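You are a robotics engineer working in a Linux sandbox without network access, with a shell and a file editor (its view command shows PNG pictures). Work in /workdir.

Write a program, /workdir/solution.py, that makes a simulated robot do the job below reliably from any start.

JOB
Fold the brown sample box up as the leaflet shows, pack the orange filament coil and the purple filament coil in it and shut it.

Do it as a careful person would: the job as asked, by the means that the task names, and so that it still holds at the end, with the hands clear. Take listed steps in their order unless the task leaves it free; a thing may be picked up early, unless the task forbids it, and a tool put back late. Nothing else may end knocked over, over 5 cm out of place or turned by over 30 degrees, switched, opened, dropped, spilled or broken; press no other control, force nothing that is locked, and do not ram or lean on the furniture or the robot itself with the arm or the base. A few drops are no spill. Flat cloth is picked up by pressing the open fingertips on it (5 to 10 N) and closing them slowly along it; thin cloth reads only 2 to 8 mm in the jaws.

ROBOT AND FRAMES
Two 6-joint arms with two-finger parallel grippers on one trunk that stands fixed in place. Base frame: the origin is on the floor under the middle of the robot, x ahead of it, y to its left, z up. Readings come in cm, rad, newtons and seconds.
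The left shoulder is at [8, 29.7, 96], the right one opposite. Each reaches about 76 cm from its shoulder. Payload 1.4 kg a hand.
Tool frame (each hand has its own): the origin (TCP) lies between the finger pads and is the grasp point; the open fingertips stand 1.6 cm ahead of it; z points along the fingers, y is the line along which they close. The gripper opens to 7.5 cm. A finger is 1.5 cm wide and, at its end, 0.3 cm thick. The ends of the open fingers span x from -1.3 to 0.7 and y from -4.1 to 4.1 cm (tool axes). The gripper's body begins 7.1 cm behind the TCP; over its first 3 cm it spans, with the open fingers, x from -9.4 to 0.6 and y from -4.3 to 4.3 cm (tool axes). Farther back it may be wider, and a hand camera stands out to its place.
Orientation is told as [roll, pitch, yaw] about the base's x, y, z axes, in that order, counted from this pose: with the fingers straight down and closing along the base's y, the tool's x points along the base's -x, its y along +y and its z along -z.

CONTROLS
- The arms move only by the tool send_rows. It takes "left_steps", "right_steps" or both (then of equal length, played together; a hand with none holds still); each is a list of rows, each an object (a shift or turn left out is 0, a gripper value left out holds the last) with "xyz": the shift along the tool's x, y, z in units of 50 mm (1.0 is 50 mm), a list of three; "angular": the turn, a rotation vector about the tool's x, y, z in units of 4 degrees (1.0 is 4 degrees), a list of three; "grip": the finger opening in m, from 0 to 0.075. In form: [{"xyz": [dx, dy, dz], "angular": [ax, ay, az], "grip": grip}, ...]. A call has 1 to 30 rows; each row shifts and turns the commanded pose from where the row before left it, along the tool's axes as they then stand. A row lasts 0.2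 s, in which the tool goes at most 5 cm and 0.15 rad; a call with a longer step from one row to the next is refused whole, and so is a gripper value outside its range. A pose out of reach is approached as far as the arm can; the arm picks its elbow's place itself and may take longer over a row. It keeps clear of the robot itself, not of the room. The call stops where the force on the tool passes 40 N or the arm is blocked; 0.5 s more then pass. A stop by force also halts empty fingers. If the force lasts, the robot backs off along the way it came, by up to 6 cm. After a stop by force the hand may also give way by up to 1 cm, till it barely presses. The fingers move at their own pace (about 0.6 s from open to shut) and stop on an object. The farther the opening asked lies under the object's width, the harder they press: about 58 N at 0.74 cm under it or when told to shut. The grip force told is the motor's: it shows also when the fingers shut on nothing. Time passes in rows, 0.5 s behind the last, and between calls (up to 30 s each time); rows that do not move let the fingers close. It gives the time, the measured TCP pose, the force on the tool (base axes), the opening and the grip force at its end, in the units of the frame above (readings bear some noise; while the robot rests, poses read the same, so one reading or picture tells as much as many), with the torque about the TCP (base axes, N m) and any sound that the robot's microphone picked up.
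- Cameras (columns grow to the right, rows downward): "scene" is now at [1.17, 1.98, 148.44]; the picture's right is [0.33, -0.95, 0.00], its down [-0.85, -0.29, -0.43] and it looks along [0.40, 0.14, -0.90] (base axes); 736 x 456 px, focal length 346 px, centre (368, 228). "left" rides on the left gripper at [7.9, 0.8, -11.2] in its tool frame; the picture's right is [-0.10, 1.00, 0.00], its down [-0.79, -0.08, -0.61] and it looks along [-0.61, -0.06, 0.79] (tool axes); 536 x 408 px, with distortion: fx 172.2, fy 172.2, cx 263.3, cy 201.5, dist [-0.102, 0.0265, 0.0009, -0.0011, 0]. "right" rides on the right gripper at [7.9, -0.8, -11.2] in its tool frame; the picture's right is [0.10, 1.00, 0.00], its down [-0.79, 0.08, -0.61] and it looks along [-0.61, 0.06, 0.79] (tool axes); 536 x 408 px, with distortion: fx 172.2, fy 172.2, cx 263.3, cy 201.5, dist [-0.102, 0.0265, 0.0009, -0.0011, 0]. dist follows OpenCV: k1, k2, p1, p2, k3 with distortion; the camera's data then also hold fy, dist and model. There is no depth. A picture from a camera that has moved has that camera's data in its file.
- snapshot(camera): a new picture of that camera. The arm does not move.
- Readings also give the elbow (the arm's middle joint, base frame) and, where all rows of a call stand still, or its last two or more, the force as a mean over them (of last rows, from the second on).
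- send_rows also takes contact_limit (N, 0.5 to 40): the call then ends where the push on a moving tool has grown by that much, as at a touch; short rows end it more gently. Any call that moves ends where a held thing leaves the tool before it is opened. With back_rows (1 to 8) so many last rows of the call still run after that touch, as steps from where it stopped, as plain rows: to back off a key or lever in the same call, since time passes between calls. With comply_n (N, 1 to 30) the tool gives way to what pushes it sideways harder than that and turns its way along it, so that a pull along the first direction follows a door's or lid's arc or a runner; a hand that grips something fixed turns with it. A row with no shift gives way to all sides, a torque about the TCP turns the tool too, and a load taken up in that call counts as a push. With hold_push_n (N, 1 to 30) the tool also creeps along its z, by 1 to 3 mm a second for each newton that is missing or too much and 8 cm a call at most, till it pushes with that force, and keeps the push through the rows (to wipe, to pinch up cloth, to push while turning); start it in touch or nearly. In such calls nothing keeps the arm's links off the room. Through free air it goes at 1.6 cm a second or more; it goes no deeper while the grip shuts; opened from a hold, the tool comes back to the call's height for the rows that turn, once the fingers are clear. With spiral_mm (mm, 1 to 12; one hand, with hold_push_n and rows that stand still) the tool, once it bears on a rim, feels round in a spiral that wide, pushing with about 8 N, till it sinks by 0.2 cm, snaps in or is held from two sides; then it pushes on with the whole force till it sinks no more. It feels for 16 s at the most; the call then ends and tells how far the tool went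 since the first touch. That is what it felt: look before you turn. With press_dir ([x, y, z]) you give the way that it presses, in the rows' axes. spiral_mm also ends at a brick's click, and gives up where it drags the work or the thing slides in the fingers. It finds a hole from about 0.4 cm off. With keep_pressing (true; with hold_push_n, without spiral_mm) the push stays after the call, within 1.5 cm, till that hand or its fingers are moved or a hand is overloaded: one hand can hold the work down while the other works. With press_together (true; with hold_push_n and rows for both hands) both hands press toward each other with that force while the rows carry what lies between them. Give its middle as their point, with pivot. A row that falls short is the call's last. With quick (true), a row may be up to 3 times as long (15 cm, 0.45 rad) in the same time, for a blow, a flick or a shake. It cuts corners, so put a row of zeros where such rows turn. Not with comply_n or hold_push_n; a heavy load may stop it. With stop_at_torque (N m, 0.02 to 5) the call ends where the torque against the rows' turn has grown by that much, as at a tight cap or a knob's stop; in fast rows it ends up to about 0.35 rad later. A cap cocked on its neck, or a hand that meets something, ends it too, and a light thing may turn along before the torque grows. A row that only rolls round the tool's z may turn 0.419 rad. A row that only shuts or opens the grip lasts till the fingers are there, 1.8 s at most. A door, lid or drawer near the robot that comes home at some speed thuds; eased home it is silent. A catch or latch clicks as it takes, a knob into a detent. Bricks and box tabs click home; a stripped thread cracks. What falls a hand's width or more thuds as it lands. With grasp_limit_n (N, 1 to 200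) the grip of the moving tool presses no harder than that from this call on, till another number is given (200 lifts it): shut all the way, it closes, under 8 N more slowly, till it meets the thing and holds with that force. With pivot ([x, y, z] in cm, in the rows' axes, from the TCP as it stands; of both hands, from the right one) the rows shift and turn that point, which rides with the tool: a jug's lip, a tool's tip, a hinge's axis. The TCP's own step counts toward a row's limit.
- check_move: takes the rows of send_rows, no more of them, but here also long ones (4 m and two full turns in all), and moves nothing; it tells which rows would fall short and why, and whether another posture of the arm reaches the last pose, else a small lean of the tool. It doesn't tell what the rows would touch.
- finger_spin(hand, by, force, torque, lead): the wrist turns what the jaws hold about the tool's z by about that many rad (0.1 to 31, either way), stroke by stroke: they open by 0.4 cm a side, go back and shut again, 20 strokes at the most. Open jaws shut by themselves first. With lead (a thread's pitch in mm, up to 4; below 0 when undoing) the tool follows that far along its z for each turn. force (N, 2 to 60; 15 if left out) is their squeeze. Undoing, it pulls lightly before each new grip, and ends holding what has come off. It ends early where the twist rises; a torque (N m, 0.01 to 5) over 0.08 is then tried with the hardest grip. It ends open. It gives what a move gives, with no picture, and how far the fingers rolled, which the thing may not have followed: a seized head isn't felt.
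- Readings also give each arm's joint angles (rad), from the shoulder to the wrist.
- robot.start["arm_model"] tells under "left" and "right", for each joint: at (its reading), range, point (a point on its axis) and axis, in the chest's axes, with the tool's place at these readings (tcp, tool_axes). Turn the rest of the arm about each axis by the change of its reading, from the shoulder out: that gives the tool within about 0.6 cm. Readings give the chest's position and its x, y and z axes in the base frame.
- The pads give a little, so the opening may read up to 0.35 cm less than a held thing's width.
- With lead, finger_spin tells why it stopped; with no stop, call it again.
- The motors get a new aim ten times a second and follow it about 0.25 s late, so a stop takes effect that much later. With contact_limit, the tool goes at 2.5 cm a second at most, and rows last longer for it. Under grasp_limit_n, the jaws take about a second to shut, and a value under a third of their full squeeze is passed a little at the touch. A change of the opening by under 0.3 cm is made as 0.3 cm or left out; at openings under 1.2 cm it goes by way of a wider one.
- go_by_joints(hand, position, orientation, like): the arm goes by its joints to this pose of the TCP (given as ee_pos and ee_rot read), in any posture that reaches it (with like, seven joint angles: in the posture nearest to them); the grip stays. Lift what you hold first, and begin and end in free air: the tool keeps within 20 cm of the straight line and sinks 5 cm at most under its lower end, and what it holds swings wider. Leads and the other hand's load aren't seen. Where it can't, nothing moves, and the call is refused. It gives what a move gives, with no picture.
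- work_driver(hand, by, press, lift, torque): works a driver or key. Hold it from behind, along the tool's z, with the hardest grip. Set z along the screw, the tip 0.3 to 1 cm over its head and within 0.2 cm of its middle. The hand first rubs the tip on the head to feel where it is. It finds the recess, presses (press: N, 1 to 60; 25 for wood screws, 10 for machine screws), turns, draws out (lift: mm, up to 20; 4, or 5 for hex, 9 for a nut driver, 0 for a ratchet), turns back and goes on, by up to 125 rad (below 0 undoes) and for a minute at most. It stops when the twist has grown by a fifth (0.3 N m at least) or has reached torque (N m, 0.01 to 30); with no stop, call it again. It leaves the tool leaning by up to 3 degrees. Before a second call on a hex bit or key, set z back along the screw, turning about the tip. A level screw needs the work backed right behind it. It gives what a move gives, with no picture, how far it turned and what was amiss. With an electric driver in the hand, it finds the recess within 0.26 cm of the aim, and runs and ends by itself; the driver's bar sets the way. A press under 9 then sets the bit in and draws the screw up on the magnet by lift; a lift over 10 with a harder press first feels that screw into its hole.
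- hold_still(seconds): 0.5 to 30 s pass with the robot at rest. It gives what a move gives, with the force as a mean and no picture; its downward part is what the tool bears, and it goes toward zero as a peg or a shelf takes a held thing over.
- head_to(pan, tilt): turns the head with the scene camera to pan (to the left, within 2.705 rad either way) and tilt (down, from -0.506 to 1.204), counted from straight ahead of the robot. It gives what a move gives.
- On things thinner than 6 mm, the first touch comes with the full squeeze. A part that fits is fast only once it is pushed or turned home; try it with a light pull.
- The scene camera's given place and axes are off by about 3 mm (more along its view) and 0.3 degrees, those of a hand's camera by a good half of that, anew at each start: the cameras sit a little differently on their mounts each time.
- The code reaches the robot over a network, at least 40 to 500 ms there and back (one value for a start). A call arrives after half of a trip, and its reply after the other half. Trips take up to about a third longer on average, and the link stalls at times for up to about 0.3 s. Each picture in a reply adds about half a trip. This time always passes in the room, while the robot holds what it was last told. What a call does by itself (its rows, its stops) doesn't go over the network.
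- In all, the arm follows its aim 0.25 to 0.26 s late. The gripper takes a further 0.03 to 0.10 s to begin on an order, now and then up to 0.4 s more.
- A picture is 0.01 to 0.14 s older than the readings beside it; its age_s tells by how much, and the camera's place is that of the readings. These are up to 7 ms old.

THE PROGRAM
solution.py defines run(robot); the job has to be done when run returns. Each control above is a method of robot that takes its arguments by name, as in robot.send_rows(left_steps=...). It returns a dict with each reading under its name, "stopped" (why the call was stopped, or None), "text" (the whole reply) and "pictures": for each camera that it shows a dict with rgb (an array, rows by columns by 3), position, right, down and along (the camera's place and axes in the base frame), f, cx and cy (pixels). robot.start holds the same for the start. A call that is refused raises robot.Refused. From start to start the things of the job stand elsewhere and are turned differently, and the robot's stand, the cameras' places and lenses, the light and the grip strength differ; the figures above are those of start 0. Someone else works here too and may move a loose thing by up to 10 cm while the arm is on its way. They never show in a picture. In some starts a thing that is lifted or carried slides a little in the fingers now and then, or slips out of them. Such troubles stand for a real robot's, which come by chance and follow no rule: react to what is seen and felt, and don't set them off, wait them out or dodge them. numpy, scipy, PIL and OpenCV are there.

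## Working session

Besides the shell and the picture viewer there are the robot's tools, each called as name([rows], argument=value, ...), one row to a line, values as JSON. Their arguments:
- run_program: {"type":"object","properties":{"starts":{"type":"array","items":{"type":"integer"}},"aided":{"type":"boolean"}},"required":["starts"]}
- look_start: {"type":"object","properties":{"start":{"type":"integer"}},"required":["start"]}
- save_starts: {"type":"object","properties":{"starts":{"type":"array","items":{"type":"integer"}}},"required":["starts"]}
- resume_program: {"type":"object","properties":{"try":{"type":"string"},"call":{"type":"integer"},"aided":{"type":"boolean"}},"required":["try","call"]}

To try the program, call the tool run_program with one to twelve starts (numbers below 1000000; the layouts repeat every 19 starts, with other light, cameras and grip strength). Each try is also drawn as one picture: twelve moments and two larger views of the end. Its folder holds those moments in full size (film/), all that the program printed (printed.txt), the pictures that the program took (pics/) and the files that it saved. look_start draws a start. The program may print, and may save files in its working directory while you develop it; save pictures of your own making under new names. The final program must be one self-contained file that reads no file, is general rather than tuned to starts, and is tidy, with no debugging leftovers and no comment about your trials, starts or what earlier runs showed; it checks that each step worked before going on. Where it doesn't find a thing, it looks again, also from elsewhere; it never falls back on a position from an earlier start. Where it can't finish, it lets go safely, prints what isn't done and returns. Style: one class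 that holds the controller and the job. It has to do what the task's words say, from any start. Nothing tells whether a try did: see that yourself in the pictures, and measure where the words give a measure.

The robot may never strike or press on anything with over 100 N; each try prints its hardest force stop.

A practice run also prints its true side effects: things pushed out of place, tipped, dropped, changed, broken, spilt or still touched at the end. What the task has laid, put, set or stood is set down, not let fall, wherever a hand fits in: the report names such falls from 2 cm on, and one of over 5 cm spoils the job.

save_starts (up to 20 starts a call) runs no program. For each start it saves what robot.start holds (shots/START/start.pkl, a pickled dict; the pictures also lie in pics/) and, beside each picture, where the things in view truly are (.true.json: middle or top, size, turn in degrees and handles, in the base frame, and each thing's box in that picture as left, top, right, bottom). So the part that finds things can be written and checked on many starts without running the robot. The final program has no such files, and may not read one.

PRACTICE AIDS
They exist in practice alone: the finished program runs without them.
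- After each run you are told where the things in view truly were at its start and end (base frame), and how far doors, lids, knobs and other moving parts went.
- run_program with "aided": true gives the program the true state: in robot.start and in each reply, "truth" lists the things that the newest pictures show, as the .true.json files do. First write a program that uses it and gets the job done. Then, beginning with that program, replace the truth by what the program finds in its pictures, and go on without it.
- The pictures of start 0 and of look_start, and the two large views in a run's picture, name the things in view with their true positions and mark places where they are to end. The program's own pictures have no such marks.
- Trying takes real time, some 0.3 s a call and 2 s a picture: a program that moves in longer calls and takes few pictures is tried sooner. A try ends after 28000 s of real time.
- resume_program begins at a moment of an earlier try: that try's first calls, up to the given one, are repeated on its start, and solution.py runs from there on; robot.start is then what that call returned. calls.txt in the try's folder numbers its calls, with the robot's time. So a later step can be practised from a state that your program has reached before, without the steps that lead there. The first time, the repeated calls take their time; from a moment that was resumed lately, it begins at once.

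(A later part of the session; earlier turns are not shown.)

run_program(starts=[812,830,851,874,894,915,935,957,978,999,1019,1042])

```text
start 812: the program ran to its end; ended at 875 s after 423 calls; force stops 2, the hardest at 41 N; side effects: none; picture: runs/075_start812/film.png
truly, at the start (base frame, cm): brown sample box middle [48.1, 17.4, 74.2], turned 25.0 degrees; orange filament coil middle [48.1, -13.4, 74.8], turned -54.0 degrees; brown sample box inside top [48.0, 17.6, 74.3], turned 25.0 degrees; purple filament coil middle [65.2, -22.0, 74.8], turned 128.0 degrees; brown sample box lid flap middle [34.9, 46.3, 74.1], turned to -0.0 degrees (shut 90.0, open 0.0); third computer middle [31.5, 76.0, 82.6], turned 150.0 degrees; brown sample box lid middle [39.1, 37.1, 74.2], turned to 0.0 degrees (shut 90.0, open 0.0); brown sample box left lid wing middle [30.3, 33.5, 74.2], turned to -0.0 degrees (shut 90.0, open 0.0); brown sample box right lid wing middle [47.5, 41.3, 74.2], turned to -0.0 degrees (shut 90.0, open 0.0); brown sample box back wall middle [43.5, 27.5, 74.2], turned to -0.1 degrees (shut 90.0, open 0.0); brown sample box left back ear middle [34.0, 22.8, 74.2], turned to -0.0 degrees (shut 90.0, open 0.0); brown sample box right back ear middle [53.2, 31.6, 74.2], turned to -0.0 degrees (shut 90.0, open 0.0)
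truly, at the end (base frame, cm): brown sample box middle [40.8, 5.5, 74.1], turned -2.0 degrees; orange filament coil middle [40.8, 5.8, 75.1], turned -78.0 degrees; brown sample box inside top [40.9, 5.6, 74.3], turned -2.0 degrees; purple filament coil middle [40.6, 6.1, 76.8], turned 133.0 degrees; third computer middle [31.5, 76.0, 82.6], turned 150.0 degrees; brown sample box left back ear middle [36.4, 13.2, 77.0], turned to 94.7 degrees (shut 90.0, open 0.0); brown sample box back wall middle [41.1, 13.7, 77.1], turned to 88.4 degrees (shut 90.0, open 0.0); brown sample box right back ear middle [45.8, 12.9, 77.0], turned to 95.2 degrees (shut 90.0, open 0.0); brown sample box wall top middle [40.6, -2.4, 80.0], turned to 86.0 degrees (shut 90.0, open 0.0); brown sample box front wall middle [40.6, -2.7, 77.1], turned to 89.5 degrees (shut 90.0, open 0.0); brown sample box left lid wing middle [34.0, 6.1, 77.4], turned to 99.3 degrees (shut 90.0, open 0.0); brown sample box left side middle [33.2, 5.7, 77.1], turned to 90.0 degrees (shut 90.0, open 0.0); brown sample box inner wall middle [40.6, -2.0, 77.1], turned to 93.3 degrees (shut 90.0, open 0.0); brown sample box lid middle [40.9, 6.1, 79.6], turned to 93.8 degrees (shut 90.0, open 0.0); brown sample box lid flap middle [40.6, -1.6, 76.9], turned to 86.1 degrees (shut 90.0, open 0.0)
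truly, parts that move: brown sample box lid flap turns from 90 (shut) to 0 (open) degrees: -0 at the start, -0 to 126.8 on the way, 86.1 at the end; brown sample box lid turns from 90 (shut) to 0 (open) degrees: 0 at the start, -1.3 to 93.8 on the way, 93.8 at the end; brown sample box left lid wing turns from 90 (shut) to 0 (open) degrees: -0 at the start, -0 to 172 on the way, 99.3 at the end; brown sample box right lid wing turns from 90 (shut) to 0 (open) degrees: -0 at the start, -0 to 162.3 on the way, 90.6 at the end; brown sample box back wall turns from 90 (shut) to 0 (open) degrees: -0.1 at the start, -1.3 to 90.7 on the way, 88.4 at the end; brown sample box left back ear turns from 90 (shut) to 0 (open) degrees: -0 at the start, -10.7 to 172 on the way, 94.7 at the end; brown sample box right back ear turns from 90 (shut) to 0 (open) degrees: -0 at the start, -13.7 to 172 on the way, 95.2 at the end; brown sample box left side turns from 90 (shut) to 0 (open) degrees: -0 at the start, -0.1 to 140 on the way, 90 at the end

start 830: the program ran to its end; ended at 789 s after 389 calls; force stops 1, the hardest at 40 N; side effects: none; picture: runs/075_start830/film.png
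truly, at the start (base frame, cm): brown sample box middle [51.3, 15.1, 74.1], turned 33.0 degrees; orange filament coil middle [48.6, -16.8, 74.8], turned -157.0 degrees; brown sample box inside top [51.2, 15.3, 74.3], turned 33.0 degrees; purple filament coil middle [65.6, -14.6, 74.8], turned -63.0 degrees; brown sample box lid flap middle [34.1, 41.7, 74.1], turned to 0.0 degrees (shut 90.0, open 0.0); brown sample box left lid wing middle [31.5, 28.4, 74.1], turned to 0.0 degrees (shut 90.0, open 0.0); brown sample box lid middle [39.6, 33.3, 74.1], turned to -0.0 degrees (shut 90.0, open 0.0); brown sample box right lid wing middle [47.3, 38.7, 74.1], turned to 0.0 degrees (shut 90.0, open 0.0); third computer middle [31.5, 81.0, 82.6], turned 150.0 degrees; brown sample box back wall middle [45.3, 24.4, 74.1], turned to -0.0 degrees (shut 90.0, open 0.0); brown sample box left back ear middle [36.6, 18.4, 74.1], turned to 0.0 degrees (shut 90.0, open 0.0); brown sample box right back ear middle [54.3, 29.9, 74.1], turned to 0.0 degrees (shut 90.0, open 0.0)
truly, at the end (base frame, cm): brown sample box middle [43.9, 10.1, 74.2], turned 2.0 degrees; orange filament coil middle [52.3, -21.5, 74.8], turned -164.0 degrees; brown sample box inside top [43.9, 10.2, 74.3], turned 2.0 degrees; purple filament coil middle [65.6, -14.6, 74.8], turned -63.0 degrees; brown sample box left lid wing middle [36.4, 31.8, 76.4], turned to 99.3 degrees (shut 90.0, open 0.0); brown sample box lid flap middle [42.9, 40.2, 76.4], turned to 69.2 degrees (shut 90.0, open 0.0); brown sample box lid middle [43.2, 31.7, 74.1], turned to 0.0 degrees (shut 90.0, open 0.0); brown sample box right lid wing middle [50.5, 32.3, 76.4], turned to 88.2 degrees (shut 90.0, open 0.0); brown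 sample box left back ear middle [38.9, 17.2, 77.0], turned to 100.3 degrees (shut 90.0, open 0.0); brown sample box back wall middle [43.6, 21.1, 74.2], turned to -0.0 degrees (shut 90.0, open 0.0); third computer middle [31.5, 81.0, 82.6], turned 150.0 degrees; brown sample box right back ear middle [48.4, 17.9, 77.1], turned to 93.3 degrees (shut 90.0, open 0.0); brown sample box left side middle [36.3, 9.8, 77.1], turned to 90.1 degrees (shut 90.0, open 0.0)
truly, parts that move: brown sample box lid flap turns from 90 (shut) to 0 (open) degrees: 0 at the start, 0 to 126.5 on the way, 69.2 at the end; brown sample box left lid wing turns from 90 (shut) to 0 (open) degrees: 0 at the start, 0 to 172 on the way, 99.3 at the end; brown sample box lid turns from 90 (shut) to 0 (open) degrees: -0 at the start, -0.5 to 0.2 on the way, 0 at the end; brown sample box right lid wing turns from 90 (shut) to 0 (open) degrees: 0 at the start, 0 to 157.7 on the way, 88.2 at the end; brown sample box back wall turns from 90 (shut) to 0 (open) degrees: -0 at the start, -1.7 to 1.1 on the way, -0 at the end; brown sample box left back ear turns from 90 (shut) to 0 (open) degrees: 0 at the start, -11.5 to 172 on the way, 100.3 at the end; brown sample box right back ear turns from 90 (shut) to 0 (open) degrees: 0 at the start, -11.1 to 172.1 on the way, 93.3 at the end; brown sample box left side turns from 90 (shut) to 0 (open) degrees: -0 at the start, -0 to 140.4 on the way, 90.1 at the end
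Not done: folding the box, packing the coils, shutting the box (a panel does not stay up: ('wing', -1)).

start 851: the program ran to its end; ended at 922 s after 406 calls; force stops 0; side effects: none; picture: runs/075_start851/film.png
truly, at the start (base frame, cm): brown sample box middle [54.2, 13.9, 74.1], turned 19.0 degrees; orange filament coil middle [42.6, -17.0, 74.8], turned 22.0 degrees; brown sample box inside top [54.1, 14.1, 74.3], turned 19.0 degrees; purple filament coil middle [60.1, -14.9, 74.8], turned 67.0 degrees; brown sample box left front ear middle [47.6, 0.4, 74.1], turned to -0.0 degrees (shut 90.0, open 0.0); brown sample box lid flap middle [44.1, 44.0, 74.1], turned to 0.0 degrees (shut 90.0, open 0.0); brown sample box left lid wing middle [38.2, 31.8, 74.1], turned to 0.0 degrees (shut 90.0, open 0.0); brown sample box left side middle [44.2, 10.6, 74.1], turned to -0.0 degrees (shut 90.0, open 0.0); brown sample box lid middle [47.3, 34.4, 74.1], turned to 0.0 degrees (shut 90.0, open 0.0); brown sample box inner wall middle [59.8, -2.7, 74.1], turned to -0.0 degrees (shut 90.0, open 0.0); brown sample box wall top middle [58.7, 0.4, 74.1], turned to -0.0 degrees (shut 90.0, open 0.0); brown sample box front wall middle [57.7, 3.4, 74.1], turned to -0.0 degrees (shut 90.0, open 0.0); third computer middle [31.5, 81.0, 82.6], turned 150.0 degrees; brown sample box left back ear middle [40.8, 20.8, 74.1], turned to 0.0 degrees (shut 90.0, open 0.0); brown sample box right lid wing middle [56.2, 37.8, 74.1], turned to 0.0 degrees (shut 90.0, open 0.0); brown sample box back wall middle [50.7, 24.4, 74.1], turned to -0.0 degrees (shut 90.0, open 0.0)
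truly, at the end (base frame, cm): brown sample box middle [42.7, 5.6, 74.1], turned 1.0 degrees; orange filament coil middle [42.3, 5.9, 75.1], turned 3.0 degrees; brown sample box inside top [42.7, 5.8, 74.3], turned 1.0 degrees; purple filament coil middle [42.2, 5.9, 76.8], turned 50.0 degrees; third computer middle [31.5, 81.0, 82.6], turned 150.0 degrees; brown sample box left back ear middle [37.8, 13.0, 77.1], turned to 96.9 degrees (shut 90.0, open 0.0); brown sample box back wall middle [42.5, 13.8, 77.1], turned to 88.7 degrees (shut 90.0, open 0.0); brown sample box right back ear middle [47.3, 13.3, 77.1], turned to 94.9 degrees (shut 90.0, open 0.0); brown sample box wall top middle [42.9, -2.2, 80.0], turned to 86.2 degrees (shut 90.0, open 0.0); brown sample box left lid wing middle [35.6, 5.8, 77.4], turned to 90.4 degrees (shut 90.0, open 0.0); brown sample box front wall middle [42.9, -2.6, 77.1], turned to 89.5 degrees (shut 90.0, open 0.0); brown sample box left side middle [35.1, 5.4, 77.1], turned to 89.9 degrees (shut 90.0, open 0.0)
truly, parts that move: brown sample box left front ear turns from 90 (shut) to 0 (open) degrees: -0 at the start, -14.8 to 150.9 on the way, 89.6 at the end; brown sample box lid flap turns from 90 (shut) to 0 (open) degrees: 0 at the start, 0 to 127.6 on the way, 86.5 at the end; brown sample box left lid wing turns from 90 (shut) to 0 (open) degrees: 0 at the start, 0 to 159 on the way, 90.4 at the end; brown sample box left side turns from 90 (shut) to 0 (open) degrees: -0 at the start, -0 to 142 on the way, 89.9 at the end; brown sample box lid turns from 90 (shut) to 0 (open) degrees: 0 at the start, -1.1 to 93.5 on the way, 93.5 at the end; brown sample box inner wall turns from 90 (shut) to 0 (open) degrees: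 -0 at the start, -0 to 130.2 on the way, 93.1 at the end; brown sample box wall top turns from 90 (shut) to 0 (open) degrees: -0 at the start, -0.5 to 90.7 on the way, 86.2 at the end; brown sample box front wall turns from 90 (shut) to 0 (open) degrees: -0 at the start, -2.2 to 90.5 on the way, 89.5 at the end

start 874: the program ran to its end; ended at 1082 s after 470 calls; force stops 2, the hardest at 40 N; side effects: none; picture: runs/075_start874/film.png
truly, at the start (base frame, cm): brown sample box middle [36.8, 16.1, 74.1], turned -25.0 degrees; orange filament coil middle [33.5, -9.5, 75.0], turned 175.0 degrees; brown sample box inside top [36.8, 16.3, 74.3], turned -25.0 degrees; purple filament coil middle [61.1, -3.7, 74.8], turned 91.0 degrees; brown sample box left side middle [27.2, 20.5, 74.2], turned to -0.0 degrees (shut 90.0, open 0.0); brown sample box left front ear middle [22.7, 10.7, 74.2], turned to 0.0 degrees (shut 90.0, open 0.0); brown sample box front wall middle [32.1, 6.0, 74.2], turned to -0.0 degrees (shut 90.0, open 0.0); brown sample box left back ear middle [31.7, 30.3, 74.2], turned to 0.0 degrees (shut 90.0, open 0.0); brown sample box wall top middle [30.8, 3.1, 74.2], turned to -0.0 degrees (shut 90.0, open 0.0); brown sample box back wall middle [41.4, 26.2, 74.1], turned to 0.0 degrees (shut 90.0, open 0.0); brown sample box inner wall middle [29.5, 0.2, 74.1], turned to -0.0 degrees (shut 90.0, open 0.0); brown sample box right side middle [46.4, 11.7, 74.1], turned to 0.0 degrees (shut 90.0, open 0.0); brown sample box right front ear middle [41.9, 1.9, 74.1], turned to -0.0 degrees (shut 90.0, open 0.0); brown sample box right back ear middle [50.8, 21.5, 74.2], turned to 0.0 degrees (shut 90.0, open 0.0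); brown sample box left lid wing middle [37.3, 40.0, 74.1], turned to 0.0 degrees (shut 90.0, open 0.0); brown sample box lid middle [45.8, 35.8, 74.1], turned to 0.0 degrees (shut 90.0, open 0.0)
truly, at the end (base frame, cm): brown sample box middle [37.9, 5.6, 74.1], turned -1.0 degrees; orange filament coil middle [38.0, 5.8, 75.1], turned -177.0 degrees; brown sample box inside top [37.9, 5.8, 74.3], turned -1.0 degrees; purple filament coil middle [37.3, 6.2, 76.8], turned 72.0 degrees; brown sample box left back ear middle [33.2, 13.2, 77.1], turned to 96.2 degrees (shut 90.0, open 0.0); brown sample box back wall middle [38.0, 13.9, 77.1], turned to 88.6 degrees (shut 90.0, open 0.0); brown sample box right back ear middle [42.7, 13.1, 77.1], turned to 94.9 degrees (shut 90.0, open 0.0); brown sample box wall top middle [37.8, -2.2, 80.0], turned to 87.3 degrees (shut 90.0, open 0.0); brown sample box front wall middle [37.8, -2.6, 77.1], turned to 89.5 degrees (shut 90.0, open 0.0); brown sample box left lid wing middle [30.7, 6.1, 77.4], turned to 90.1 degrees (shut 90.0, open 0.0); brown sample box lid middle [37.9, 6.3, 79.6], turned to 93.6 degrees (shut 90.0, open 0.0); brown sample box left side middle [30.2, 5.7, 77.1], turned to 89.9 degrees (shut 90.0, open 0.0); brown sample box inner wall middle [37.8, -1.8, 77.1], turned to 92.0 degrees (shut 90.0, open 0.0); brown sample box lid flap middle [37.8, -1.4, 76.9], turned to 86.4 degrees (shut 90.0, open 0.0)
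truly, parts that move: brown sample box left side turns from 90 (shut) to 0 (open) degrees: -0 at the start, -0 to 144.6 on the way, 89.9 at the end; brown sample box left front ear turns from 90 (shut) to 0 (open) degrees: 0 at the start, -22.1 to 150.1 on the way, 89.6 at the end; brown sample box front wall turns from 90 (shut) to 0 (open) degrees: -0 at the start, -1.9 to 92.3 on the way, 89.5 at the end; brown sample box left back ear turns from 90 (shut) to 0 (open) degrees: 0 at the start, -22.1 to 172 on the way, 96.2 at the end; brown sample box wall top turns from 90 (shut) to 0 (open) degrees: -0 at the start, -0.6 to 90.9 on the way, 87.3 at the end; brown sample box back wall turns from 90 (shut) to 0 (open) degrees: 0 at the start, -1.2 to 90.7 on the way, 88.6 at the end; brown sample box inner wall turns from 90 (shut) to 0 (open) degrees: -0 at the start, -0 to 127 on the way, 92 at the end; brown sample box right side turns from 90 (shut) to 0 (open) degrees: 0 at the start, 0 to 141.7 on the way, 89.8 at the end

start 894: the program ran to its end; ended at 771 s after 379 calls; force stops 1, the hardest at 40 N; side effects: none; picture: runs/075_start894/film.png
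truly, at the start (base frame, cm): brown sample box middle [35.8, 12.9, 74.1], turned 29.0 degrees; orange filament coil middle [28.7, -25.7, 74.8], turned 85.0 degrees; brown sample box inside top [35.7, 13.0, 74.3], turned 29.0 degrees; purple filament coil middle [45.7, -22.1, 74.8], turned 159.0 degrees; brown sample box left side middle [26.6, 7.7, 74.1], turned to -0.0 degrees (shut 90.0, open 0.0); brown sample box left front ear middle [31.9, -1.7, 74.1], turned to -0.0 degrees (shut 90.0, open 0.0); brown sample box front wall middle [41.2, 3.2, 74.1], turned to -0.0 degrees (shut 90.0, open 0.0); brown sample box left back ear middle [21.3, 17.1, 74.1], turned to 0.0 degrees (shut 90.0, open 0.0); brown sample box back wall middle [30.4, 22.5, 74.1], turned to -0.0 degrees (shut 90.0, open 0.0); brown sample box wall top middle [42.8, 0.4, 74.1], turned to -0.0 degrees (shut 90.0, open 0.0); brown sample box right side middle [45.0, 18.0, 74.1], turned to -0.0 degrees (shut 90.0, open 0.0); brown sample box inner wall middle [44.4, -2.4, 74.1], turned to -0.0 degrees (shut 90.0, open 0.0); brown sample box right front ear middle [50.3, 8.6, 74.1], turned to -0.0 degrees (shut 90.0, open 0.0); brown sample box right back ear middle [39.7, 27.4, 74.1], turned to 0.0 degrees (shut 90.0, open 0.0); brown sample box lid middle [25.2, 31.7, 74.1], turned to -0.0 degrees (shut 90.0, open 0.0); brown sample box left lid wing middle [16.8, 27.4, 74.1], turned to 0.0 degrees (shut 90.0, open 0.0)
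truly, at the end (base frame, cm): brown sample box middle [38.3, 5.8, 74.1], turned -3.0 degrees; orange filament coil middle [38.9, 5.6, 75.1], turned 64.0 degrees; brown sample box inside top [38.3, 5.9, 74.3], turned -3.0 degrees; purple filament coil middle [38.3, 6.5, 76.8], turned 140.0 degrees; brown sample box left back ear middle [34.0, 13.6, 77.0], turned to 94.0 degrees (shut 90.0, open 0.0); brown sample box back wall middle [38.7, 14.0, 77.1], turned to 88.4 degrees (shut 90.0, open 0.0); brown sample box right back ear middle [43.4, 13.1, 77.1], turned to 93.7 degrees (shut 90.0, open 0.0); brown sample box wall top middle [37.9, -2.1, 80.0], turned to 86.6 degrees (shut 90.0, open 0.0); brown sample box front wall middle [37.9, -2.4, 77.1], turned to 89.5 degrees (shut 90.0, open 0.0); brown sample box left lid wing middle [31.1, 6.5, 77.4], turned to 89.5 degrees (shut 90.0, open 0.0); brown sample box left side middle [30.6, 6.2, 77.1], turned to 90.0 degrees (shut 90.0, open 0.0); brown sample box inner wall middle [37.9, -1.7, 77.1], turned to 92.6 degrees (shut 90.0, open 0.0); brown sample box lid middle [38.3, 6.4, 79.7], turned to 93.8 degrees (shut 90.0, open 0.0); brown sample box lid flap middle [37.9, -1.3, 76.9], turned to 86.1 degrees (shut 90.0, open 0.0)
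truly, parts that move: brown sample box left side turns from 90 (shut) to 0 (open) degrees: -0 at the start, -0 to 144.4 on the way, 90 at the end; brown sample box left front ear turns from 90 (shut) to 0 (open) degrees: -0 at the start, -21.4 to 150.5 on the way, 89.6 at the end; brown sample box front wall turns from 90 (shut) to 0 (open) degrees: -0 at the start, -2.1 to 91 on the way, 89.5 at the end; brown sample box left back ear turns from 90 (shut) to 0 (open) degrees: 0 at the start, -21.4 to 172 on the way, 94 at the end; brown sample box back wall turns from 90 (shut) to 0 (open) degrees: -0 at the start, -1.2 to 90.7 on the way, 88.4 at the end; brown sample box wall top turns from 90 (shut) to 0 (open) degrees: -0 at the start, -1.6 to 90.7 on the way, 86.6 at the end; brown sample box right side turns from 90 (shut) to 0 (open) degrees: -0 at the start, -0 to 142.2 on the way, 89.8 at the end; brown sample box inner wall turns from 90 (shut) to 0 (open) degrees: -0 at the start, -0 to 124.2 on the way, 92.6 at the end

start 915: the program ran to its end; ended at 905 s after 423 calls; force stops 4, the hardest at 40 N; side effects: none; picture: runs/075_start915/film.png
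truly, at the start (base frame, cm): brown sample box middle [31.2, 1.0, 74.1], turned 3.0 degrees; orange filament coil middle [29.8, -21.8, 75.0], turned -67.0 degrees; brown sample box inside top [31.2, 1.2, 74.3], turned 3.0 degrees; purple filament coil middle [60.8, -15.3, 74.8], turned 58.0 degrees; brown sample box back wall middle [30.5, 12.1, 74.1], turned to 0.0 degrees (shut 90.0, open 0.0); brown sample box inner wall middle [32.2, -16.5, 74.1], turned to 0.0 degrees (shut 90.0, open 0.0); brown sample box right back ear middle [41.1, 12.4, 74.1], turned to 0.0 degrees (shut 90.0, open 0.0); brown sample box wall top middle [32.0, -13.3, 74.1], turned to -0.0 degrees (shut 90.0, open 0.0); brown sample box right side middle [41.7, 1.7, 74.1], turned to -0.0 degrees (shut 90.0, open 0.0); brown sample box left back ear middle [20.0, 11.1, 74.1], turned to 0.0 degrees (shut 90.0, open 0.0); brown sample box lid middle [29.9, 22.6, 74.1], turned to 0.0 degrees (shut 90.0, open 0.0); brown sample box front wall middle [31.8, -10.0, 74.1], turned to -0.0 degrees (shut 90.0, open 0.0); brown sample box left side middle [20.6, 0.4, 74.1], turned to -0.0 degrees (shut 90.0, open 0.0); brown sample box right lid wing middle [39.3, 23.5, 74.1], turned to 0.0 degrees (shut 90.0, open 0.0); brown sample box left front ear middle [21.3, -10.3, 74.1], turned to -0.0 degrees (shut 90.0, open 0.0); brown sample box left lid wing middle [20.4, 22.4, 74.1], turned to 0.0 degrees (shut 90.0, open 0.0)
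truly, at the end (base frame, cm): brown sample box middle [38.3, 6.2, 74.1], turned -1.0 degrees; orange filament coil middle [38.3, 6.3, 75.1], turned -87.0 degrees; brown sample box inside top [38.3, 6.4, 74.3], turned -1.0 degrees; purple filament coil middle [38.2, 6.4, 76.8], turned 44.0 degrees; brown sample box left back ear middle [33.7, 13.8, 77.1], turned to 96.0 degrees (shut 90.0, open 0.0); brown sample box back wall middle [38.4, 14.5, 77.1], turned to 88.6 degrees (shut 90.0, open 0.0); brown sample box right back ear middle [43.1, 13.7, 77.1], turned to 96.0 degrees (shut 90.0, open 0.0); brown sample box wall top middle [38.1, -1.6, 80.0], turned to 87.6 degrees (shut 90.0, open 0.0); brown sample box left lid wing middle [31.0, 6.7, 77.4], turned to 88.6 degrees (shut 90.0, open 0.0); brown sample box front wall middle [38.1, -1.9, 77.1], turned to 89.5 degrees (shut 90.0, open 0.0); brown sample box lid middle [38.3, 6.9, 79.7], turned to 93.4 degrees (shut 90.0, open 0.0); brown sample box left side middle [30.6, 6.4, 77.1], turned to 89.8 degrees (shut 90.0, open 0.0); brown sample box inner wall middle [38.1, -1.2, 77.1], turned to 91.7 degrees (shut 90.0, open 0.0); leaflet middle [65.8, 27.7, 87.3], turned -79.0 degrees; brown sample box lid flap middle [38.1, -0.8, 77.0], turned to 86.6 degrees (shut 90.0, open 0.0)
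truly, parts that move: brown sample box back wall turns from 90 (shut) to 0 (open) degrees: 0 at the start, -1.1 to 90.7 on the way, 88.6 at the end; brown sample box inner wall turns from 90 (shut) to 0 (open) degrees: 0 at the start, 0 to 133.7 on the way, 91.7 at the end; brown sample box right back ear turns from 90 (shut) to 0 (open) degrees: 0 at the start, -13.3 to 172 on the way, 96 at the end; brown sample box wall top turns from 90 (shut) to 0 (open) degrees: -0 at the start, -0.6 to 92.1 on the way, 87.6 at the end; brown sample box right side turns from 90 (shut) to 0 (open) degrees: -0 at the start, -0 to 141.3 on the way, 89.8 at the end; brown sample box left back ear turns from 90 (shut) to 0 (open) degrees: 0 at the start, -23.7 to 172 on the way, 96 at the end; brown sample box lid turns from 90 (shut) to 0 (open) degrees: 0 at the start, -10.9 to 93.4 on the way, 93.4 at the end; brown sample box front wall turns from 90 (shut) to 0 (open) degrees: -0 at the start, -2.7 to 90.5 on the way, 89.5 at the end

start 935: the program ran to its end; ended at 898 s after 406 calls; force stops 6, the hardest at 40 N; side effects: none; picture: runs/075_start935/film.png
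truly, at the start (base frame, cm): brown sample box middle [32.1, 28.1, 74.2], turned 2.0 degrees; orange filament coil middle [31.8, 0.7, 74.8], turned -17.0 degrees; brown sample box inside top [32.1, 28.3, 74.3], turned 2.0 degrees; purple filament coil middle [57.7, 0.9, 74.8], turned 177.0 degrees; brown sample box back wall middle [31.6, 39.2, 74.2], turned to -0.1 degrees (shut 90.0, open 0.0); brown sample box left side middle [21.5, 27.7, 74.2], turned to -0.0 degrees (shut 90.0, open 0.0); brown sample box left back ear middle [21.1, 38.4, 74.2], turned to -0.0 degrees (shut 90.0, open 0.0); brown sample box right side middle [42.6, 28.6, 74.2], turned to -0.0 degrees (shut 90.0, open 0.0); brown sample box right back ear middle [42.2, 39.3, 74.2], turned to -0.0 degrees (shut 90.0, open 0.0); brown sample box front wall middle [32.6, 17.1, 74.2], turned to 0.0 degrees (shut 90.0, open 0.0); brown sample box left front ear middle [22.0, 16.9, 74.2], turned to 0.0 degrees (shut 90.0, open 0.0); brown sample box lid middle [31.1, 49.7, 74.2], turned to 0.0 degrees (shut 90.0, open 0.0); brown sample box wall top middle [32.7, 13.8, 74.2], turned to -0.0 degrees (shut 90.0, open 0.0); brown sample box left lid wing middle [21.7, 49.7, 74.2], turned to -0.0 degrees (shut 90.0, open 0.0); brown sample box right front ear middle [43.1, 17.8, 74.2], turned to 0.0 degrees (shut 90.0, open 0.0); brown sample box right lid wing middle [40.6, 50.5, 74.2], turned to -0.0 degrees (shut 90.0, open 0.0)
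truly, at the end (base frame, cm): brown sample box middle [37.4, 6.7, 74.1], turned 0.0 degrees; orange filament coil middle [38.0, 6.8, 75.1], turned -77.0 degrees; brown sample box inside top [37.4, 6.9, 74.3], turned 0.0 degrees; purple filament coil middle [37.2, 7.1, 76.8], turned 145.0 degrees; brown sample box left back ear middle [32.7, 14.4, 77.1], turned to 91.6 degrees (shut 90.0, open 0.0); brown sample box back wall middle [37.4, 15.0, 77.1], turned to 88.1 degrees (shut 90.0, open 0.0); leaflet middle [61.7, 41.8, 87.3], turned -84.0 degrees; brown sample box right back ear middle [42.1, 14.4, 77.0], turned to 91.7 degrees (shut 90.0, open 0.0); brown sample box wall top middle [37.4, -1.2, 80.0], turned to 87.1 degrees (shut 90.0, open 0.0); brown sample box left lid wing middle [30.2, 7.1, 77.4], turned to 89.9 degrees (shut 90.0, open 0.0); brown sample box lid middle [37.4, 7.4, 79.7], turned to 94.1 degrees (shut 90.0, open 0.0); brown sample box left side middle [29.8, 6.7, 77.1], turned to 89.9 degrees (shut 90.0, open 0.0); brown sample box front wall middle [37.4, -1.5, 77.1], turned to 89.5 degrees (shut 90.0, open 0.0); brown sample box inner wall middle [37.4, -0.8, 77.1], turned to 92.1 degrees (shut 90.0, open 0.0); brown sample box lid flap middle [37.4, -0.3, 76.9], turned to 85.8 degrees (shut 90.0, open 0.0)
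truly, parts that move: brown sample box back wall turns from 90 (shut) to 0 (open) degrees: -0.1 at the start, -1.2 to 90.8 on the way, 88.1 at the end; brown sample box left side turns from 90 (shut) to 0 (open) degrees: -0 at the start, -0 to 143.9 on the way, 89.9 at the end; brown sample box left back ear turns from 90 (shut) to 0 (open) degrees: -0 at the start, -20.3 to 172 on the way, 91.6 at the end; brown sample box right side turns from 90 (shut) to 0 (open) degrees: -0 at the start, -0 to 142.1 on the way, 90.4 at the end; brown sample box right back ear turns from 90 (shut) to 0 (open) degrees: -0 at the start, -15.1 to 172 on the way, 91.7 at the end; brown sample box front wall turns from 90 (shut) to 0 (open) degrees: 0 at the start, -0.7 to 92.4 on the way, 89.5 at the end; brown sample box left front ear turns from 90 (shut) to 0 (open) degrees: 0 at the start, -20.4 to 150 on the way, 89.6 at the end; brown sample box lid turns from 90 (shut) to 0 (open) degrees: 0 at the start, -1.2 to 94.1 on the way, 94.1 at the end

start 957: the program ran to its end; ended at 954 s after 382 calls; force stops 2, the hardest at 40 N; side effects: none; picture: runs/075_start957/film.png
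truly, at the start (base frame, cm): brown sample box middle [38.2, 7.5, 74.1], turned 36.0 degrees; orange filament coil middle [26.4, -18.3, 74.8], turned 144.0 degrees; brown sample box inside top [38.1, 7.6, 74.3], turned 36.0 degrees; purple filament coil middle [54.0, -19.8, 74.8], turned 66.0 degrees; brown sample box back wall middle [31.7, 16.5, 74.1], turned to -0.0 degrees (shut 90.0, open 0.0); brown sample box left back ear middle [23.3, 10.0, 74.1], turned to 0.0 degrees (shut 90.0, open 0.0); brown sample box left side middle [29.6, 1.3, 74.1], turned to -0.0 degrees (shut 90.0, open 0.0); brown sample box right back ear middle [40.4, 22.4, 74.1], turned to 0.0 degrees (shut 90.0, open 0.0); brown sample box right side middle [46.8, 13.7, 74.1], turned to -0.0 degrees (shut 90.0, open 0.0); brown sample box lid middle [25.5, 25.0, 74.1], turned to -0.0 degrees (shut 90.0, open 0.0); brown sample box left lid wing middle [17.7, 19.7, 74.1], turned to 0.0 degrees (shut 90.0, open 0.0); brown sample box front wall middle [44.7, -1.5, 74.1], turned to -0.0 degrees (shut 90.0, open 0.0); brown sample box left front ear middle [36.0, -7.4, 74.1], turned to -0.0 degrees (shut 90.0, open 0.0); brown sample box right lid wing middle [33.0, 30.8, 74.1], turned to 0.0 degrees (shut 90.0, open 0.0); brown sample box wall top middle [46.6, -4.1, 74.1], turned to -0.0 degrees (shut 90.0, open 0.0); brown sample box right front ear middle [53.1, 5.0, 74.1], turned to -0.0 degrees (shut 90.0, open 0.0)
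truly, at the end (base frame, cm): brown sample box middle [39.1, 6.6, 74.1], turned -3.0 degrees; orange filament coil middle [39.5, 6.4, 75.1], turned 105.0 degrees; brown sample box inside top [39.1, 6.7, 74.3], turned -3.0 degrees; purple filament coil middle [38.8, 7.0, 76.8], turned 44.0 degrees; brown sample box left back ear middle [34.7, 14.2, 77.1], turned to 97.2 degrees (shut 90.0, open 0.0); brown sample box back wall middle [39.5, 14.8, 77.1], turned to 88.7 degrees (shut 90.0, open 0.0); brown sample box right back ear middle [44.2, 13.8, 77.1], turned to 97.2 degrees (shut 90.0, open 0.0); brown sample box wall top middle [38.8, -1.3, 80.0], turned to 86.7 degrees (shut 90.0, open 0.0); brown sample box left lid wing middle [32.0, 7.2, 77.4], turned to 90.9 degrees (shut 90.0, open 0.0); leaflet middle [64.8, 28.8, 87.3], turned -88.0 degrees; brown sample box left side middle [31.5, 6.9, 77.1], turned to 89.9 degrees (shut 90.0, open 0.0); brown sample box front wall middle [38.7, -1.6, 77.1], turned to 89.5 degrees (shut 90.0, open 0.0); brown sample box lid middle [39.1, 7.2, 79.7], turned to 93.4 degrees (shut 90.0, open 0.0); brown sample box inner wall middle [38.8, -0.9, 77.1], turned to 92.6 degrees (shut 90.0, open 0.0); brown sample box lid flap middle [38.8, -0.5, 76.9], turned to 86.6 degrees (shut 90.0, open 0.0)
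truly, parts that move: brown sample box back wall turns from 90 (shut) to 0 (open) degrees: -0 at the start, -1.4 to 90.7 on the way, 88.7 at the end; brown sample box left back ear turns from 90 (shut) to 0 (open) degrees: 0 at the start, -23.2 to 172.1 on the way, 97.2 at the end; brown sample box left side turns from 90 (shut) to 0 (open) degrees: -0 at the start, -0 to 145 on the way, 89.9 at the end; brown sample box right back ear turns from 90 (shut) to 0 (open) degrees: 0 at the start, -12.8 to 172 on the way, 97.2 at the end; brown sample box right side turns from 90 (shut) to 0 (open) degrees: -0 at the start, -0 to 141 on the way, 89.9 at the end; brown sample box lid turns from 90 (shut) to 0 (open) degrees: -0 at the start, -1.1 to 93.4 on the way, 93.4 at the end; brown sample box left lid wing turns from 90 (shut) to 0 (open) degrees: 0 at the start, 0 to 159.3 on the way, 90.9 at the end; brown sample box front wall turns from 90 (shut) to 0 (open) degrees: -0 at the start, -2.6 to 90.5 on the way, 89.5 at the end

start 978: the program ran to its end; ended at 819 s after 402 calls; force stops 2, the hardest at 40 N; side effects: none; picture: runs/075_start978/film.png
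truly, at the start (base frame, cm): brown sample box middle [40.8, 36.9, 74.2], turned 37.0 degrees; orange filament coil middle [41.7, -9.3, 74.8], turned 141.0 degrees; brown sample box inside top [40.7, 37.0, 74.3], turned 37.0 degrees; purple filament coil middle [61.4, -6.6, 74.8], turned 174.0 degrees; brown sample box left lid wing middle [20.0, 48.7, 74.2], turned to -0.0 degrees (shut 90.0, open 0.0); brown sample box lid middle [27.8, 54.1, 74.2], turned to 0.0 degrees (shut 90.0, open 0.0); brown sample box lid flap middle [21.7, 62.2, 74.1], turned to -0.0 degrees (shut 90.0, open 0.0); brown sample box left back ear middle [25.9, 39.1, 74.2], turned to -0.0 degrees (shut 90.0, open 0.0); brown sample box back wall middle [34.1, 45.7, 74.2], turned to -0.1 degrees (shut 90.0, open 0.0); brown sample box right lid wing middle [35.1, 60.1, 74.2], turned to -0.0 degrees (shut 90.0, open 0.0); brown sample box right back ear middle [42.7, 51.9, 74.2], turned to -0.0 degrees (shut 90.0, open 0.0); brown sample box left side middle [32.4, 30.5, 74.2], turned to -0.0 degrees (shut 90.0, open 0.0); brown sample box right side middle [49.3, 43.3, 74.2], turned to -0.0 degrees (shut 90.0, open 0.0); brown sample box left front ear middle [38.9, 22.0, 74.2], turned to 0.0 degrees (shut 90.0, open 0.0); brown sample box front wall middle [47.5, 28.1, 74.2], turned to 0.0 degrees (shut 90.0, open 0.0); third computer middle [21.5, 91.0, 82.6], turned 150.0 degrees
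truly, at the end (base frame, cm): brown sample box middle [37.9, 6.5, 74.1], turned 0.0 degrees; orange filament coil middle [37.4, 6.8, 75.1], turned 102.0 degrees; brown sample box inside top [37.9, 6.6, 74.3], turned 0.0 degrees; purple filament coil middle [37.6, 6.5, 76.8], turned 154.0 degrees; brown sample box left back ear middle [33.2, 14.0, 77.0], turned to 95.8 degrees (shut 90.0, open 0.0); brown sample box back wall middle [38.0, 14.7, 77.1], turned to 88.8 degrees (shut 90.0, open 0.0); brown sample box right back ear middle [42.7, 13.8, 77.0], turned to 98.6 degrees (shut 90.0, open 0.0); brown sample box left lid wing middle [30.7, 6.9, 77.4], turned to 88.9 degrees (shut 90.0, open 0.0); brown sample box wall top middle [37.8, -1.4, 80.0], turned to 86.9 degrees (shut 90.0, open 0.0); brown sample box lid middle [37.9, 7.1, 79.6], turned to 93.5 degrees (shut 90.0, open 0.0); brown sample box left side middle [30.3, 6.5, 77.1], turned to 90.1 degrees (shut 90.0, open 0.0); brown sample box front wall middle [37.8, -1.7, 77.1], turned to 89.5 degrees (shut 90.0, open 0.0); brown sample box inner wall middle [37.8, -1.0, 77.1], turned to 92.4 degrees (shut 90.0, open 0.0); brown sample box lid flap middle [37.8, -0.6, 76.9], turned to 86.5 degrees (shut 90.0, open 0.0)
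truly, parts that move: brown sample box left lid wing turns from 90 (shut) to 0 (open) degrees: -0 at the start, -0 to 159.2 on the way, 88.9 at the end; brown sample box lid turns from 90 (shut) to 0 (open) degrees: 0 at the start, -9.9 to 93.5 on the way, 93.5 at the end; brown sample box lid flap turns from 90 (shut) to 0 (open) degrees: -0 at the start, -0 to 124.5 on the way, 86.5 at the end; brown sample box left back ear turns from 90 (shut) to 0 (open) degrees: -0 at the start, -17.5 to 172 on the way, 95.8 at the end; brown sample box back wall turns from 90 (shut) to 0 (open) degrees: -0.1 at the start, -1.5 to 90.7 on the way, 88.8 at the end; brown sample box right lid wing turns from 90 (shut) to 0 (open) degrees: -0 at the start, -0 to 162.8 on the way, 90.7 at the end; brown sample box right back ear turns from 90 (shut) to 0 (open) degrees: -0 at the start, -14.6 to 172 on the way, 98.6 at the end; brown sample box left side turns from 90 (shut) to 0 (open) degrees: -0 at the start, -0 to 142.9 on the way, 90.1 at the end

start 999: the program ran to its end; ended at 796 s after 399 calls; force stops 4, the hardest at 40 N; side effects: none; picture: runs/075_start999/film.png
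truly, at the start (base frame, cm): brown sample box middle [38.1, 7.4, 74.1], turned 23.0 degrees; orange filament coil middle [26.9, -19.2, 74.8], turned 63.0 degrees; brown sample box inside top [38.0, 7.6, 74.3], turned 23.0 degrees; purple filament coil middle [54.0, -21.3, 74.8], turned -39.0 degrees; brown sample box lid flap middle [25.9, 36.6, 74.1], turned to 0.0 degrees (shut 90.0, open 0.0); brown sample box right lid wing middle [38.3, 31.3, 74.1], turned to 0.0 degrees (shut 90.0, open 0.0); brown sample box lid middle [29.8, 27.4, 74.1], turned to 0.0 degrees (shut 90.0, open 0.0); brown sample box left lid wing middle [20.9, 24.0, 74.1], turned to 0.0 degrees (shut 90.0, open 0.0); third computer middle [16.5, 76.0, 82.6], turned 150.0 degrees; brown sample box back wall middle [33.8, 17.6, 74.1], turned to -0.0 degrees (shut 90.0, open 0.0); brown sample box right back ear middle [43.7, 21.4, 74.1], turned to 0.0 degrees (shut 90.0, open 0.0); brown sample box left back ear middle [24.2, 13.3, 74.1], turned to 0.0 degrees (shut 90.0, open 0.0)
truly, at the end (base frame, cm): brown sample box middle [38.5, 6.0, 74.1], turned -3.0 degrees; orange filament coil middle [38.8, 6.0, 75.1], turned 28.0 degrees; brown sample box inside top [38.5, 6.1, 74.3], turned -3.0 degrees; purple filament coil middle [37.8, 6.4, 76.8], turned -51.0 degrees; third computer middle [16.5, 76.0, 82.6], turned 150.0 degrees; brown sample box left back ear middle [34.1, 13.9, 77.0], turned to 90.8 degrees (shut 90.0, open 0.0); brown sample box back wall middle [38.8, 14.2, 77.1], turned to 88.0 degrees (shut 90.0, open 0.0); brown sample box right back ear middle [43.5, 13.5, 77.1], turned to 90.8 degrees (shut 90.0, open 0.0); brown sample box wall top middle [38.1, -1.9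, 80.0], turned to 86.4 degrees (shut 90.0, open 0.0); brown sample box left lid wing middle [31.3, 6.7, 77.4], turned to 90.7 degrees (shut 90.0, open 0.0); brown sample box front wall middle [38.1, -2.2, 77.1], turned to 89.5 degrees (shut 90.0, open 0.0); brown sample box left side middle [30.8, 6.3, 77.1], turned to 90.1 degrees (shut 90.0, open 0.0); brown sample box lid middle [38.5, 6.6, 79.7], turned to 94.1 degrees (shut 90.0, open 0.0); brown sample box inner wall middle [38.1, -1.5, 77.1], turned to 92.8 degrees (shut 90.0, open 0.0); brown sample box lid flap middle [38.2, -1.1, 76.9], turned to 85.8 degrees (shut 90.0, open 0.0)
truly, parts that move: brown sample box lid flap turns from 90 (shut) to 0 (open) degrees: 0 at the start, 0 to 127.6 on the way, 85.8 at the end; brown sample box right lid wing turns from 90 (shut) to 0 (open) degrees: 0 at the start, 0 to 164.3 on the way, 91.7 at the end; brown sample box lid turns from 90 (shut) to 0 (open) degrees: 0 at the start, -1.2 to 94.1 on the way, 94.1 at the end; brown sample box left lid wing turns from 90 (shut) to 0 (open) degrees: 0 at the start, 0 to 159.9 on the way, 90.7 at the end; brown sample box back wall turns from 90 (shut) to 0 (open) degrees: -0 at the start, -1.6 to 90.5 on the way, 88 at the end; brown sample box right back ear turns from 90 (shut) to 0 (open) degrees: 0 at the start, -11.9 to 172 on the way, 90.8 at the end; brown sample box left back ear turns from 90 (shut) to 0 (open) degrees: 0 at the start, -23.1 to 172 on the way, 90.8 at the end; brown sample box left front ear turns from 90 (shut) to 0 (open) degrees: -0 at the start, -23.2 to 150 on the way, 89.6 at the end

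start 1019: the program ran to its end; ended at 987 s after 387 calls; force stops 1, the hardest at 40 N; side effects: none; picture: runs/075_start1019/film.png
truly, at the start (base frame, cm): brown sample box middle [36.4, 14.1, 74.2], turned -5.0 degrees; orange filament coil middle [32.3, -21.4, 74.8], turned 78.0 degrees; brown sample box inside top [36.4, 14.3, 74.3], turned -5.0 degrees; purple filament coil middle [61.8, -16.3, 74.8], turned -154.0 degrees; brown sample box left side middle [25.9, 15.0, 74.2], turned to -0.0 degrees (shut 90.0, open 0.0); brown sample box front wall middle [35.5, 3.1, 74.2], turned to 0.0 degrees (shut 90.0, open 0.0); brown sample box left front ear middle [25.0, 4.3, 74.2], turned to 0.0 degrees (shut 90.0, open 0.0); brown sample box wall top middle [35.2, -0.1, 74.2], turned to -0.0 degrees (shut 90.0, open 0.0); brown sample box back wall middle [37.3, 25.2, 74.2], turned to -0.1 degrees (shut 90.0, open 0.0); brown sample box left back ear middle [26.8, 25.7, 74.2], turned to -0.0 degrees (shut 90.0, open 0.0); brown sample box inner wall middle [35.0, -3.3, 74.2], turned to -0.0 degrees (shut 90.0, open 0.0); brown sample box right side middle [46.9, 13.3, 74.2], turned to -0.0 degrees (shut 90.0, open 0.0); brown sample box right front ear middle [46.0, 2.5, 74.2], turned to 0.0 degrees (shut 90.0, open 0.0); brown sample box right back ear middle [47.8, 24.0, 74.2], turned to -0.0 degrees (shut 90.0, open 0.0); brown sample box lid middle [38.2, 35.7, 74.2], turned to 0.0 degrees (shut 90.0, open 0.0); brown sample box left lid wing middle [28.8, 36.8, 74.2], turned to -0.0 degrees (shut 90.0, open 0.0)
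truly, at the end (base frame, cm): brown sample box middle [38.2, 5.7, 74.1], turned -1.0 degrees; orange filament coil middle [38.2, 5.8, 75.1], turned 58.0 degrees; brown sample box inside top [38.2, 5.9, 74.3], turned -1.0 degrees; purple filament coil middle [37.8, 6.2, 76.8], turned -167.0 degrees; brown sample box left back ear middle [33.6, 13.2, 77.0], turned to 97.3 degrees (shut 90.0, open 0.0); brown sample box back wall middle [38.3, 13.9, 77.1], turned to 88.7 degrees (shut 90.0, open 0.0); brown sample box right back ear middle [43.0, 13.1, 77.1], turned to 96.8 degrees (shut 90.0, open 0.0); brown sample box wall top middle [38.1, -2.1, 80.0], turned to 86.9 degrees (shut 90.0, open 0.0); brown sample box front wall middle [38.1, -2.5, 77.1], turned to 89.5 degrees (shut 90.0, open 0.0); brown sample box inner wall middle [38.1, -1.8, 77.1], turned to 92.4 degrees (shut 90.0, open 0.0); brown sample box lid flap middle [38.1, -1.3, 76.9], turned to 86.4 degrees (shut 90.0, open 0.0); brown sample box left lid wing middle [31.0, 6.2, 77.4], turned to 91.8 degrees (shut 90.0, open 0.0); brown sample box lid middle [38.2, 6.3, 79.6], turned to 93.6 degrees (shut 90.0, open 0.0); brown sample box left side middle [30.5, 5.8, 77.1], turned to 90.4 degrees (shut 90.0, open 0.0)
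truly, parts that move: brown sample box left side turns from 90 (shut) to 0 (open) degrees: -0 at the start, -0 to 142.9 on the way, 90.4 at the end; brown sample box front wall turns from 90 (shut) to 0 (open) degrees: 0 at the start, -2 to 90.5 on the way, 89.5 at the end; brown sample box left front ear turns from 90 (shut) to 0 (open) degrees: 0 at the start, -17.6 to 150 on the way, 89.6 at the end; brown sample box wall top turns from 90 (shut) to 0 (open) degrees: -0 at the start, -0.4 to 91.3 on the way, 86.9 at the end; brown sample box back wall turns from 90 (shut) to 0 (open) degrees: -0.1 at the start, -0.9 to 90.8 on the way, 88.7 at the end; brown sample box left back ear turns from 90 (shut) to 0 (open) degrees: -0 at the start, -17.6 to 172 on the way, 97.3 at the end; brown sample box inner wall turns from 90 (shut) to 0 (open) degrees: -0 at the start, -0 to 134.8 on the way, 92.4 at the end; brown sample box right side turns from 90 (shut) to 0 (open) degrees: -0 at the start, -0 to 140.3 on the way, 89.9 at the end

start 1042: the program ran to its end; ended at 329 s after 161 calls; force stops 0; side effects: none; picture: runs/075_start1042/film.png
truly, at the start (base frame, cm): brown sample box middle [38.9, 18.0, 74.1], turned 15.0 degrees; orange filament coil middle [33.9, -20.4, 74.8], turned -92.0 degrees; brown sample box inside top [38.9, 18.2, 74.3], turned 15.0 degrees; purple filament coil middle [50.0, -16.6, 74.8], turned 62.0 degrees; brown sample box left side middle [28.7, 15.3, 74.1], turned to -0.0 degrees (shut 90.0, open 0.0); brown sample box left back ear middle [26.0, 25.7, 74.1], turned to 0.0 degrees (shut 90.0, open 0.0); brown sample box back wall middle [36.1, 28.7, 74.1], turned to -0.0 degrees (shut 90.0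, open 0.0); brown sample box left front ear middle [31.5, 4.9, 74.1], turned to -0.0 degrees (shut 90.0, open 0.0); brown sample box front wall middle [41.7, 7.3, 74.1], turned to -0.0 degrees (shut 90.0, open 0.0); brown sample box left lid wing middle [24.2, 36.9, 74.1], turned to 0.0 degrees (shut 90.0, open 0.0); brown sample box wall top middle [42.6, 4.2, 74.1], turned to -0.0 degrees (shut 90.0, open 0.0); brown sample box lid middle [33.4, 38.9, 74.1], turned to -0.0 degrees (shut 90.0, open 0.0); brown sample box right side middle [49.1, 20.7, 74.1], turned to -0.0 degrees (shut 90.0, open 0.0); brown sample box right back ear middle [46.4, 31.1, 74.1], turned to 0.0 degrees (shut 90.0, open 0.0); brown sample box inner wall middle [43.4, 1.1, 74.1], turned to -0.0 degrees (shut 90.0, open 0.0); brown sample box right front ear middle [51.9, 10.3, 74.1], turned to -0.0 degrees (shut 90.0, open 0.0)
truly, at the end (base frame, cm): brown sample box middle [36.8, 17.2, 74.1], turned -2.0 degrees; orange filament coil middle [33.9, -20.4, 74.8], turned -92.0 degrees; brown sample box inside top [36.8, 17.4, 74.3], turned -2.0 degrees; purple filament coil middle [50.0, -16.6, 74.8], turned 62.0 degrees; brown sample box left lid wing middle [28.0, 39.5, 74.2], turned to 0.4 degrees (shut 90.0, open 0.0); brown sample box lid flap middle [37.8, 48.9, 74.2], turned to 0.0 degrees (shut 90.0, open 0.0); brown sample box lid middle [37.5, 38.9, 74.1], turned to 0.0 degrees (shut 90.0, open 0.0); brown sample box left back ear middle [28.7, 28.2, 77.0], turned to -12.4 degrees (shut 90.0, open 0.0); brown sample box back wall middle [37.1, 28.3, 74.1], turned to -0.0 degrees (shut 90.0, open 0.0); brown sample box right lid wing middle [46.9, 38.9, 74.2], turned to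 1.1 degrees (shut 90.0, open 0.0); brown sample box right back ear middle [45.3, 27.7, 77.0], turned to -0.6 degrees (shut 90.0, open 0.0); brown sample box left side middle [29.0, 17.5, 77.1], turned to 87.1 degrees (shut 90.0, open 0.0); brown sample box right side middle [44.9, 17.0, 77.0], turned to 80.2 degrees (shut 90.0, open 0.0); brown sample box left front ear middle [28.0, 6.8, 77.0], turned to -12.5 degrees (shut 90.0, open 0.0)
truly, parts that move: brown sample box left side turns from 90 (shut) to 0 (open) degrees: -0 at the start, -0 to 147.1 on the way, 87.1 at the end; brown sample box left back ear turns from 90 (shut) to 0 (open) degrees: 0 at the start, -27.9 to 1.2 on the way, -12.4 at the end; brown sample box back wall turns from 90 (shut) to 0 (open) degrees: -0 at the start, -0.1 to 0.6 on the way, -0 at the end; brown sample box left front ear turns from 90 (shut) to 0 (open) degrees: -0 at the start, -27.9 to 0.5 on the way, -12.5 at the end; brown sample box front wall turns from 90 (shut) to 0 (open) degrees: -0 at the start, -0.2 to 6.2 on the way, 0 at the end; brown sample box left lid wing turns from 90 (shut) to 0 (open) degrees: 0 at the start, 0 to 0.5 on the way, 0.4 at the end; brown sample box wall top turns from 90 (shut) to 0 (open) degrees: -0 at the start, -0.5 to 11.1 on the way, 0 at the end; brown sample box lid turns from 90 (shut) to 0 (open) degrees: -0 at the start, -0.3 to -0 on the way, 0 at the end
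Not done: folding the box, packing the coils, shutting the box (a side wall does not stay up).
```

```bash
cd /workdir; ls runs/075_start1042 runs/075_start1042/pics | tr '\n' ' ' | cut -c1-1500; echo; tail -n 62 runs/075_start1042/calls.txt | tr '\n' ';' | sed 's/ s / /g'; echo; cat runs/075_start1042/pics/$(ls runs/075_start1042/pics | grep left.json | tail -n 1)
```

```text
runs/075_start1042: calls.txt film film.png pics printed.txt solution.py  runs/075_start1042/pics: 000_left.json 000_left.png 000_right.json 000_right.png 000_scene.json 000_scene.png 006_scene.json 006_scene.png 009_left.json 009_left.png 010_right.json 010_right.png 012_left.json 012_left.png 013_right.json 013_right.png 019_scene.json 019_scene.png 021_left.json 021_left.png 022_right.json 022_right.png 027_left.json 027_left.png 031_left.json 031_left.png 032_right.json 032_right.png 037_left.json 037_left.png 042_left.json 042_left.png 048_left.json 048_left.png 054_left.json 054_left.png 062_left.json 062_left.png 064_left.json 064_left.png 067_left.json 067_left.png 068_right.json 068_right.png 073_left.json 073_left.png 078_left.json 078_left.png 083_left.json 083_left.png 089_left.json 089_left.png 095_left.json 095_left.png 097_left.json 097_left.png 101_right.json 101_right.png 113_left.json 113_left.png 116_left.json 116_left.png 121_left.json 121_left.png 126_left.json 126_left.png 132_left.json 132_left.png 133_left.json 133_left.png 138_scene.json 138_scene.png 141_right.json 141_right.png 155_left.json 155_left.png 158_right.json 158_right.png 167_left.json 167_left.png 170_right.json 170_right.png 179_left.json 179_left.png 183_right.json 183_right.png 192_left.json 192_left.png 

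100 202.5 snapshot;101 206.2 send_rows;102 208.5 send_rows;103 211.2 hold_still;104 214.7 send_rows;105 214.8 snapshot;106 215.8 snapshot;107 218.9 send_rows;108 220.5 send_rows;109 224.6 send_rows;110 224.8 snapshot;111 230.3 send_rows;112 234.8 send_rows;113 235.0 snapshot;114 237.7 send_rows;115 238.6 send_rows;116 243.1 send_rows;117 244.0 send_rows;118 244.8 send_rows;119 245.8 send_rows;120 246.7 send_rows;121 247.6 send_rows;122 249.2 hold_still;123 251.7 send_rows;124 256.0 send_rows;125 256.2 snapshot;126 257.7 send_rows;127 260.2 send_rows;128 260.4 snapshot;129 263.1 send_rows;130 264.0 send_rows;131 268.5 send_rows;132 269.4 send_rows;133 271.1 hold_still;134 273.3 send_rows;135 277.6 send_rows;136 277.8 snapshot;137 279.3 send_rows;138 281.8 send_rows;139 282.0 snapshot;140 284.7 send_rows;141 285.6 send_rows;142 290.1 send_rows;143 290.9 send_rows;144 292.6 hold_still;145 294.9 send_rows;146 299.2 send_rows;147 299.3 snapshot;148 300.9 send_rows;149 303.6 send_rows;150 303.8 snapshot;151 306.5 send_rows;152 307.4 send_rows;153 311.8 send_rows;154 312.7 send_rows;155 314.4 hold_still;156 316.6 send_rows;157 320.9 send_rows;158 321.1 snapshot;159 323.4 send_rows;160 325.1 send_rows;161 328.6 send_rows;
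{"position": [29.03, 32.53, 93.9], "right": [0.9851, -0.1672, 0.0415], "down": [-0.1267, -0.5401, 0.832], "along": [-0.1167, -0.8248, -0.5532], "f": 172.2, "cx": 263.3, "cy": 201.5, "fy": 172.2, "dist": [-0.102, 0.0265, 0.0009, -0.0011, 0], "model": "radial", "age_s": 0.115}
```

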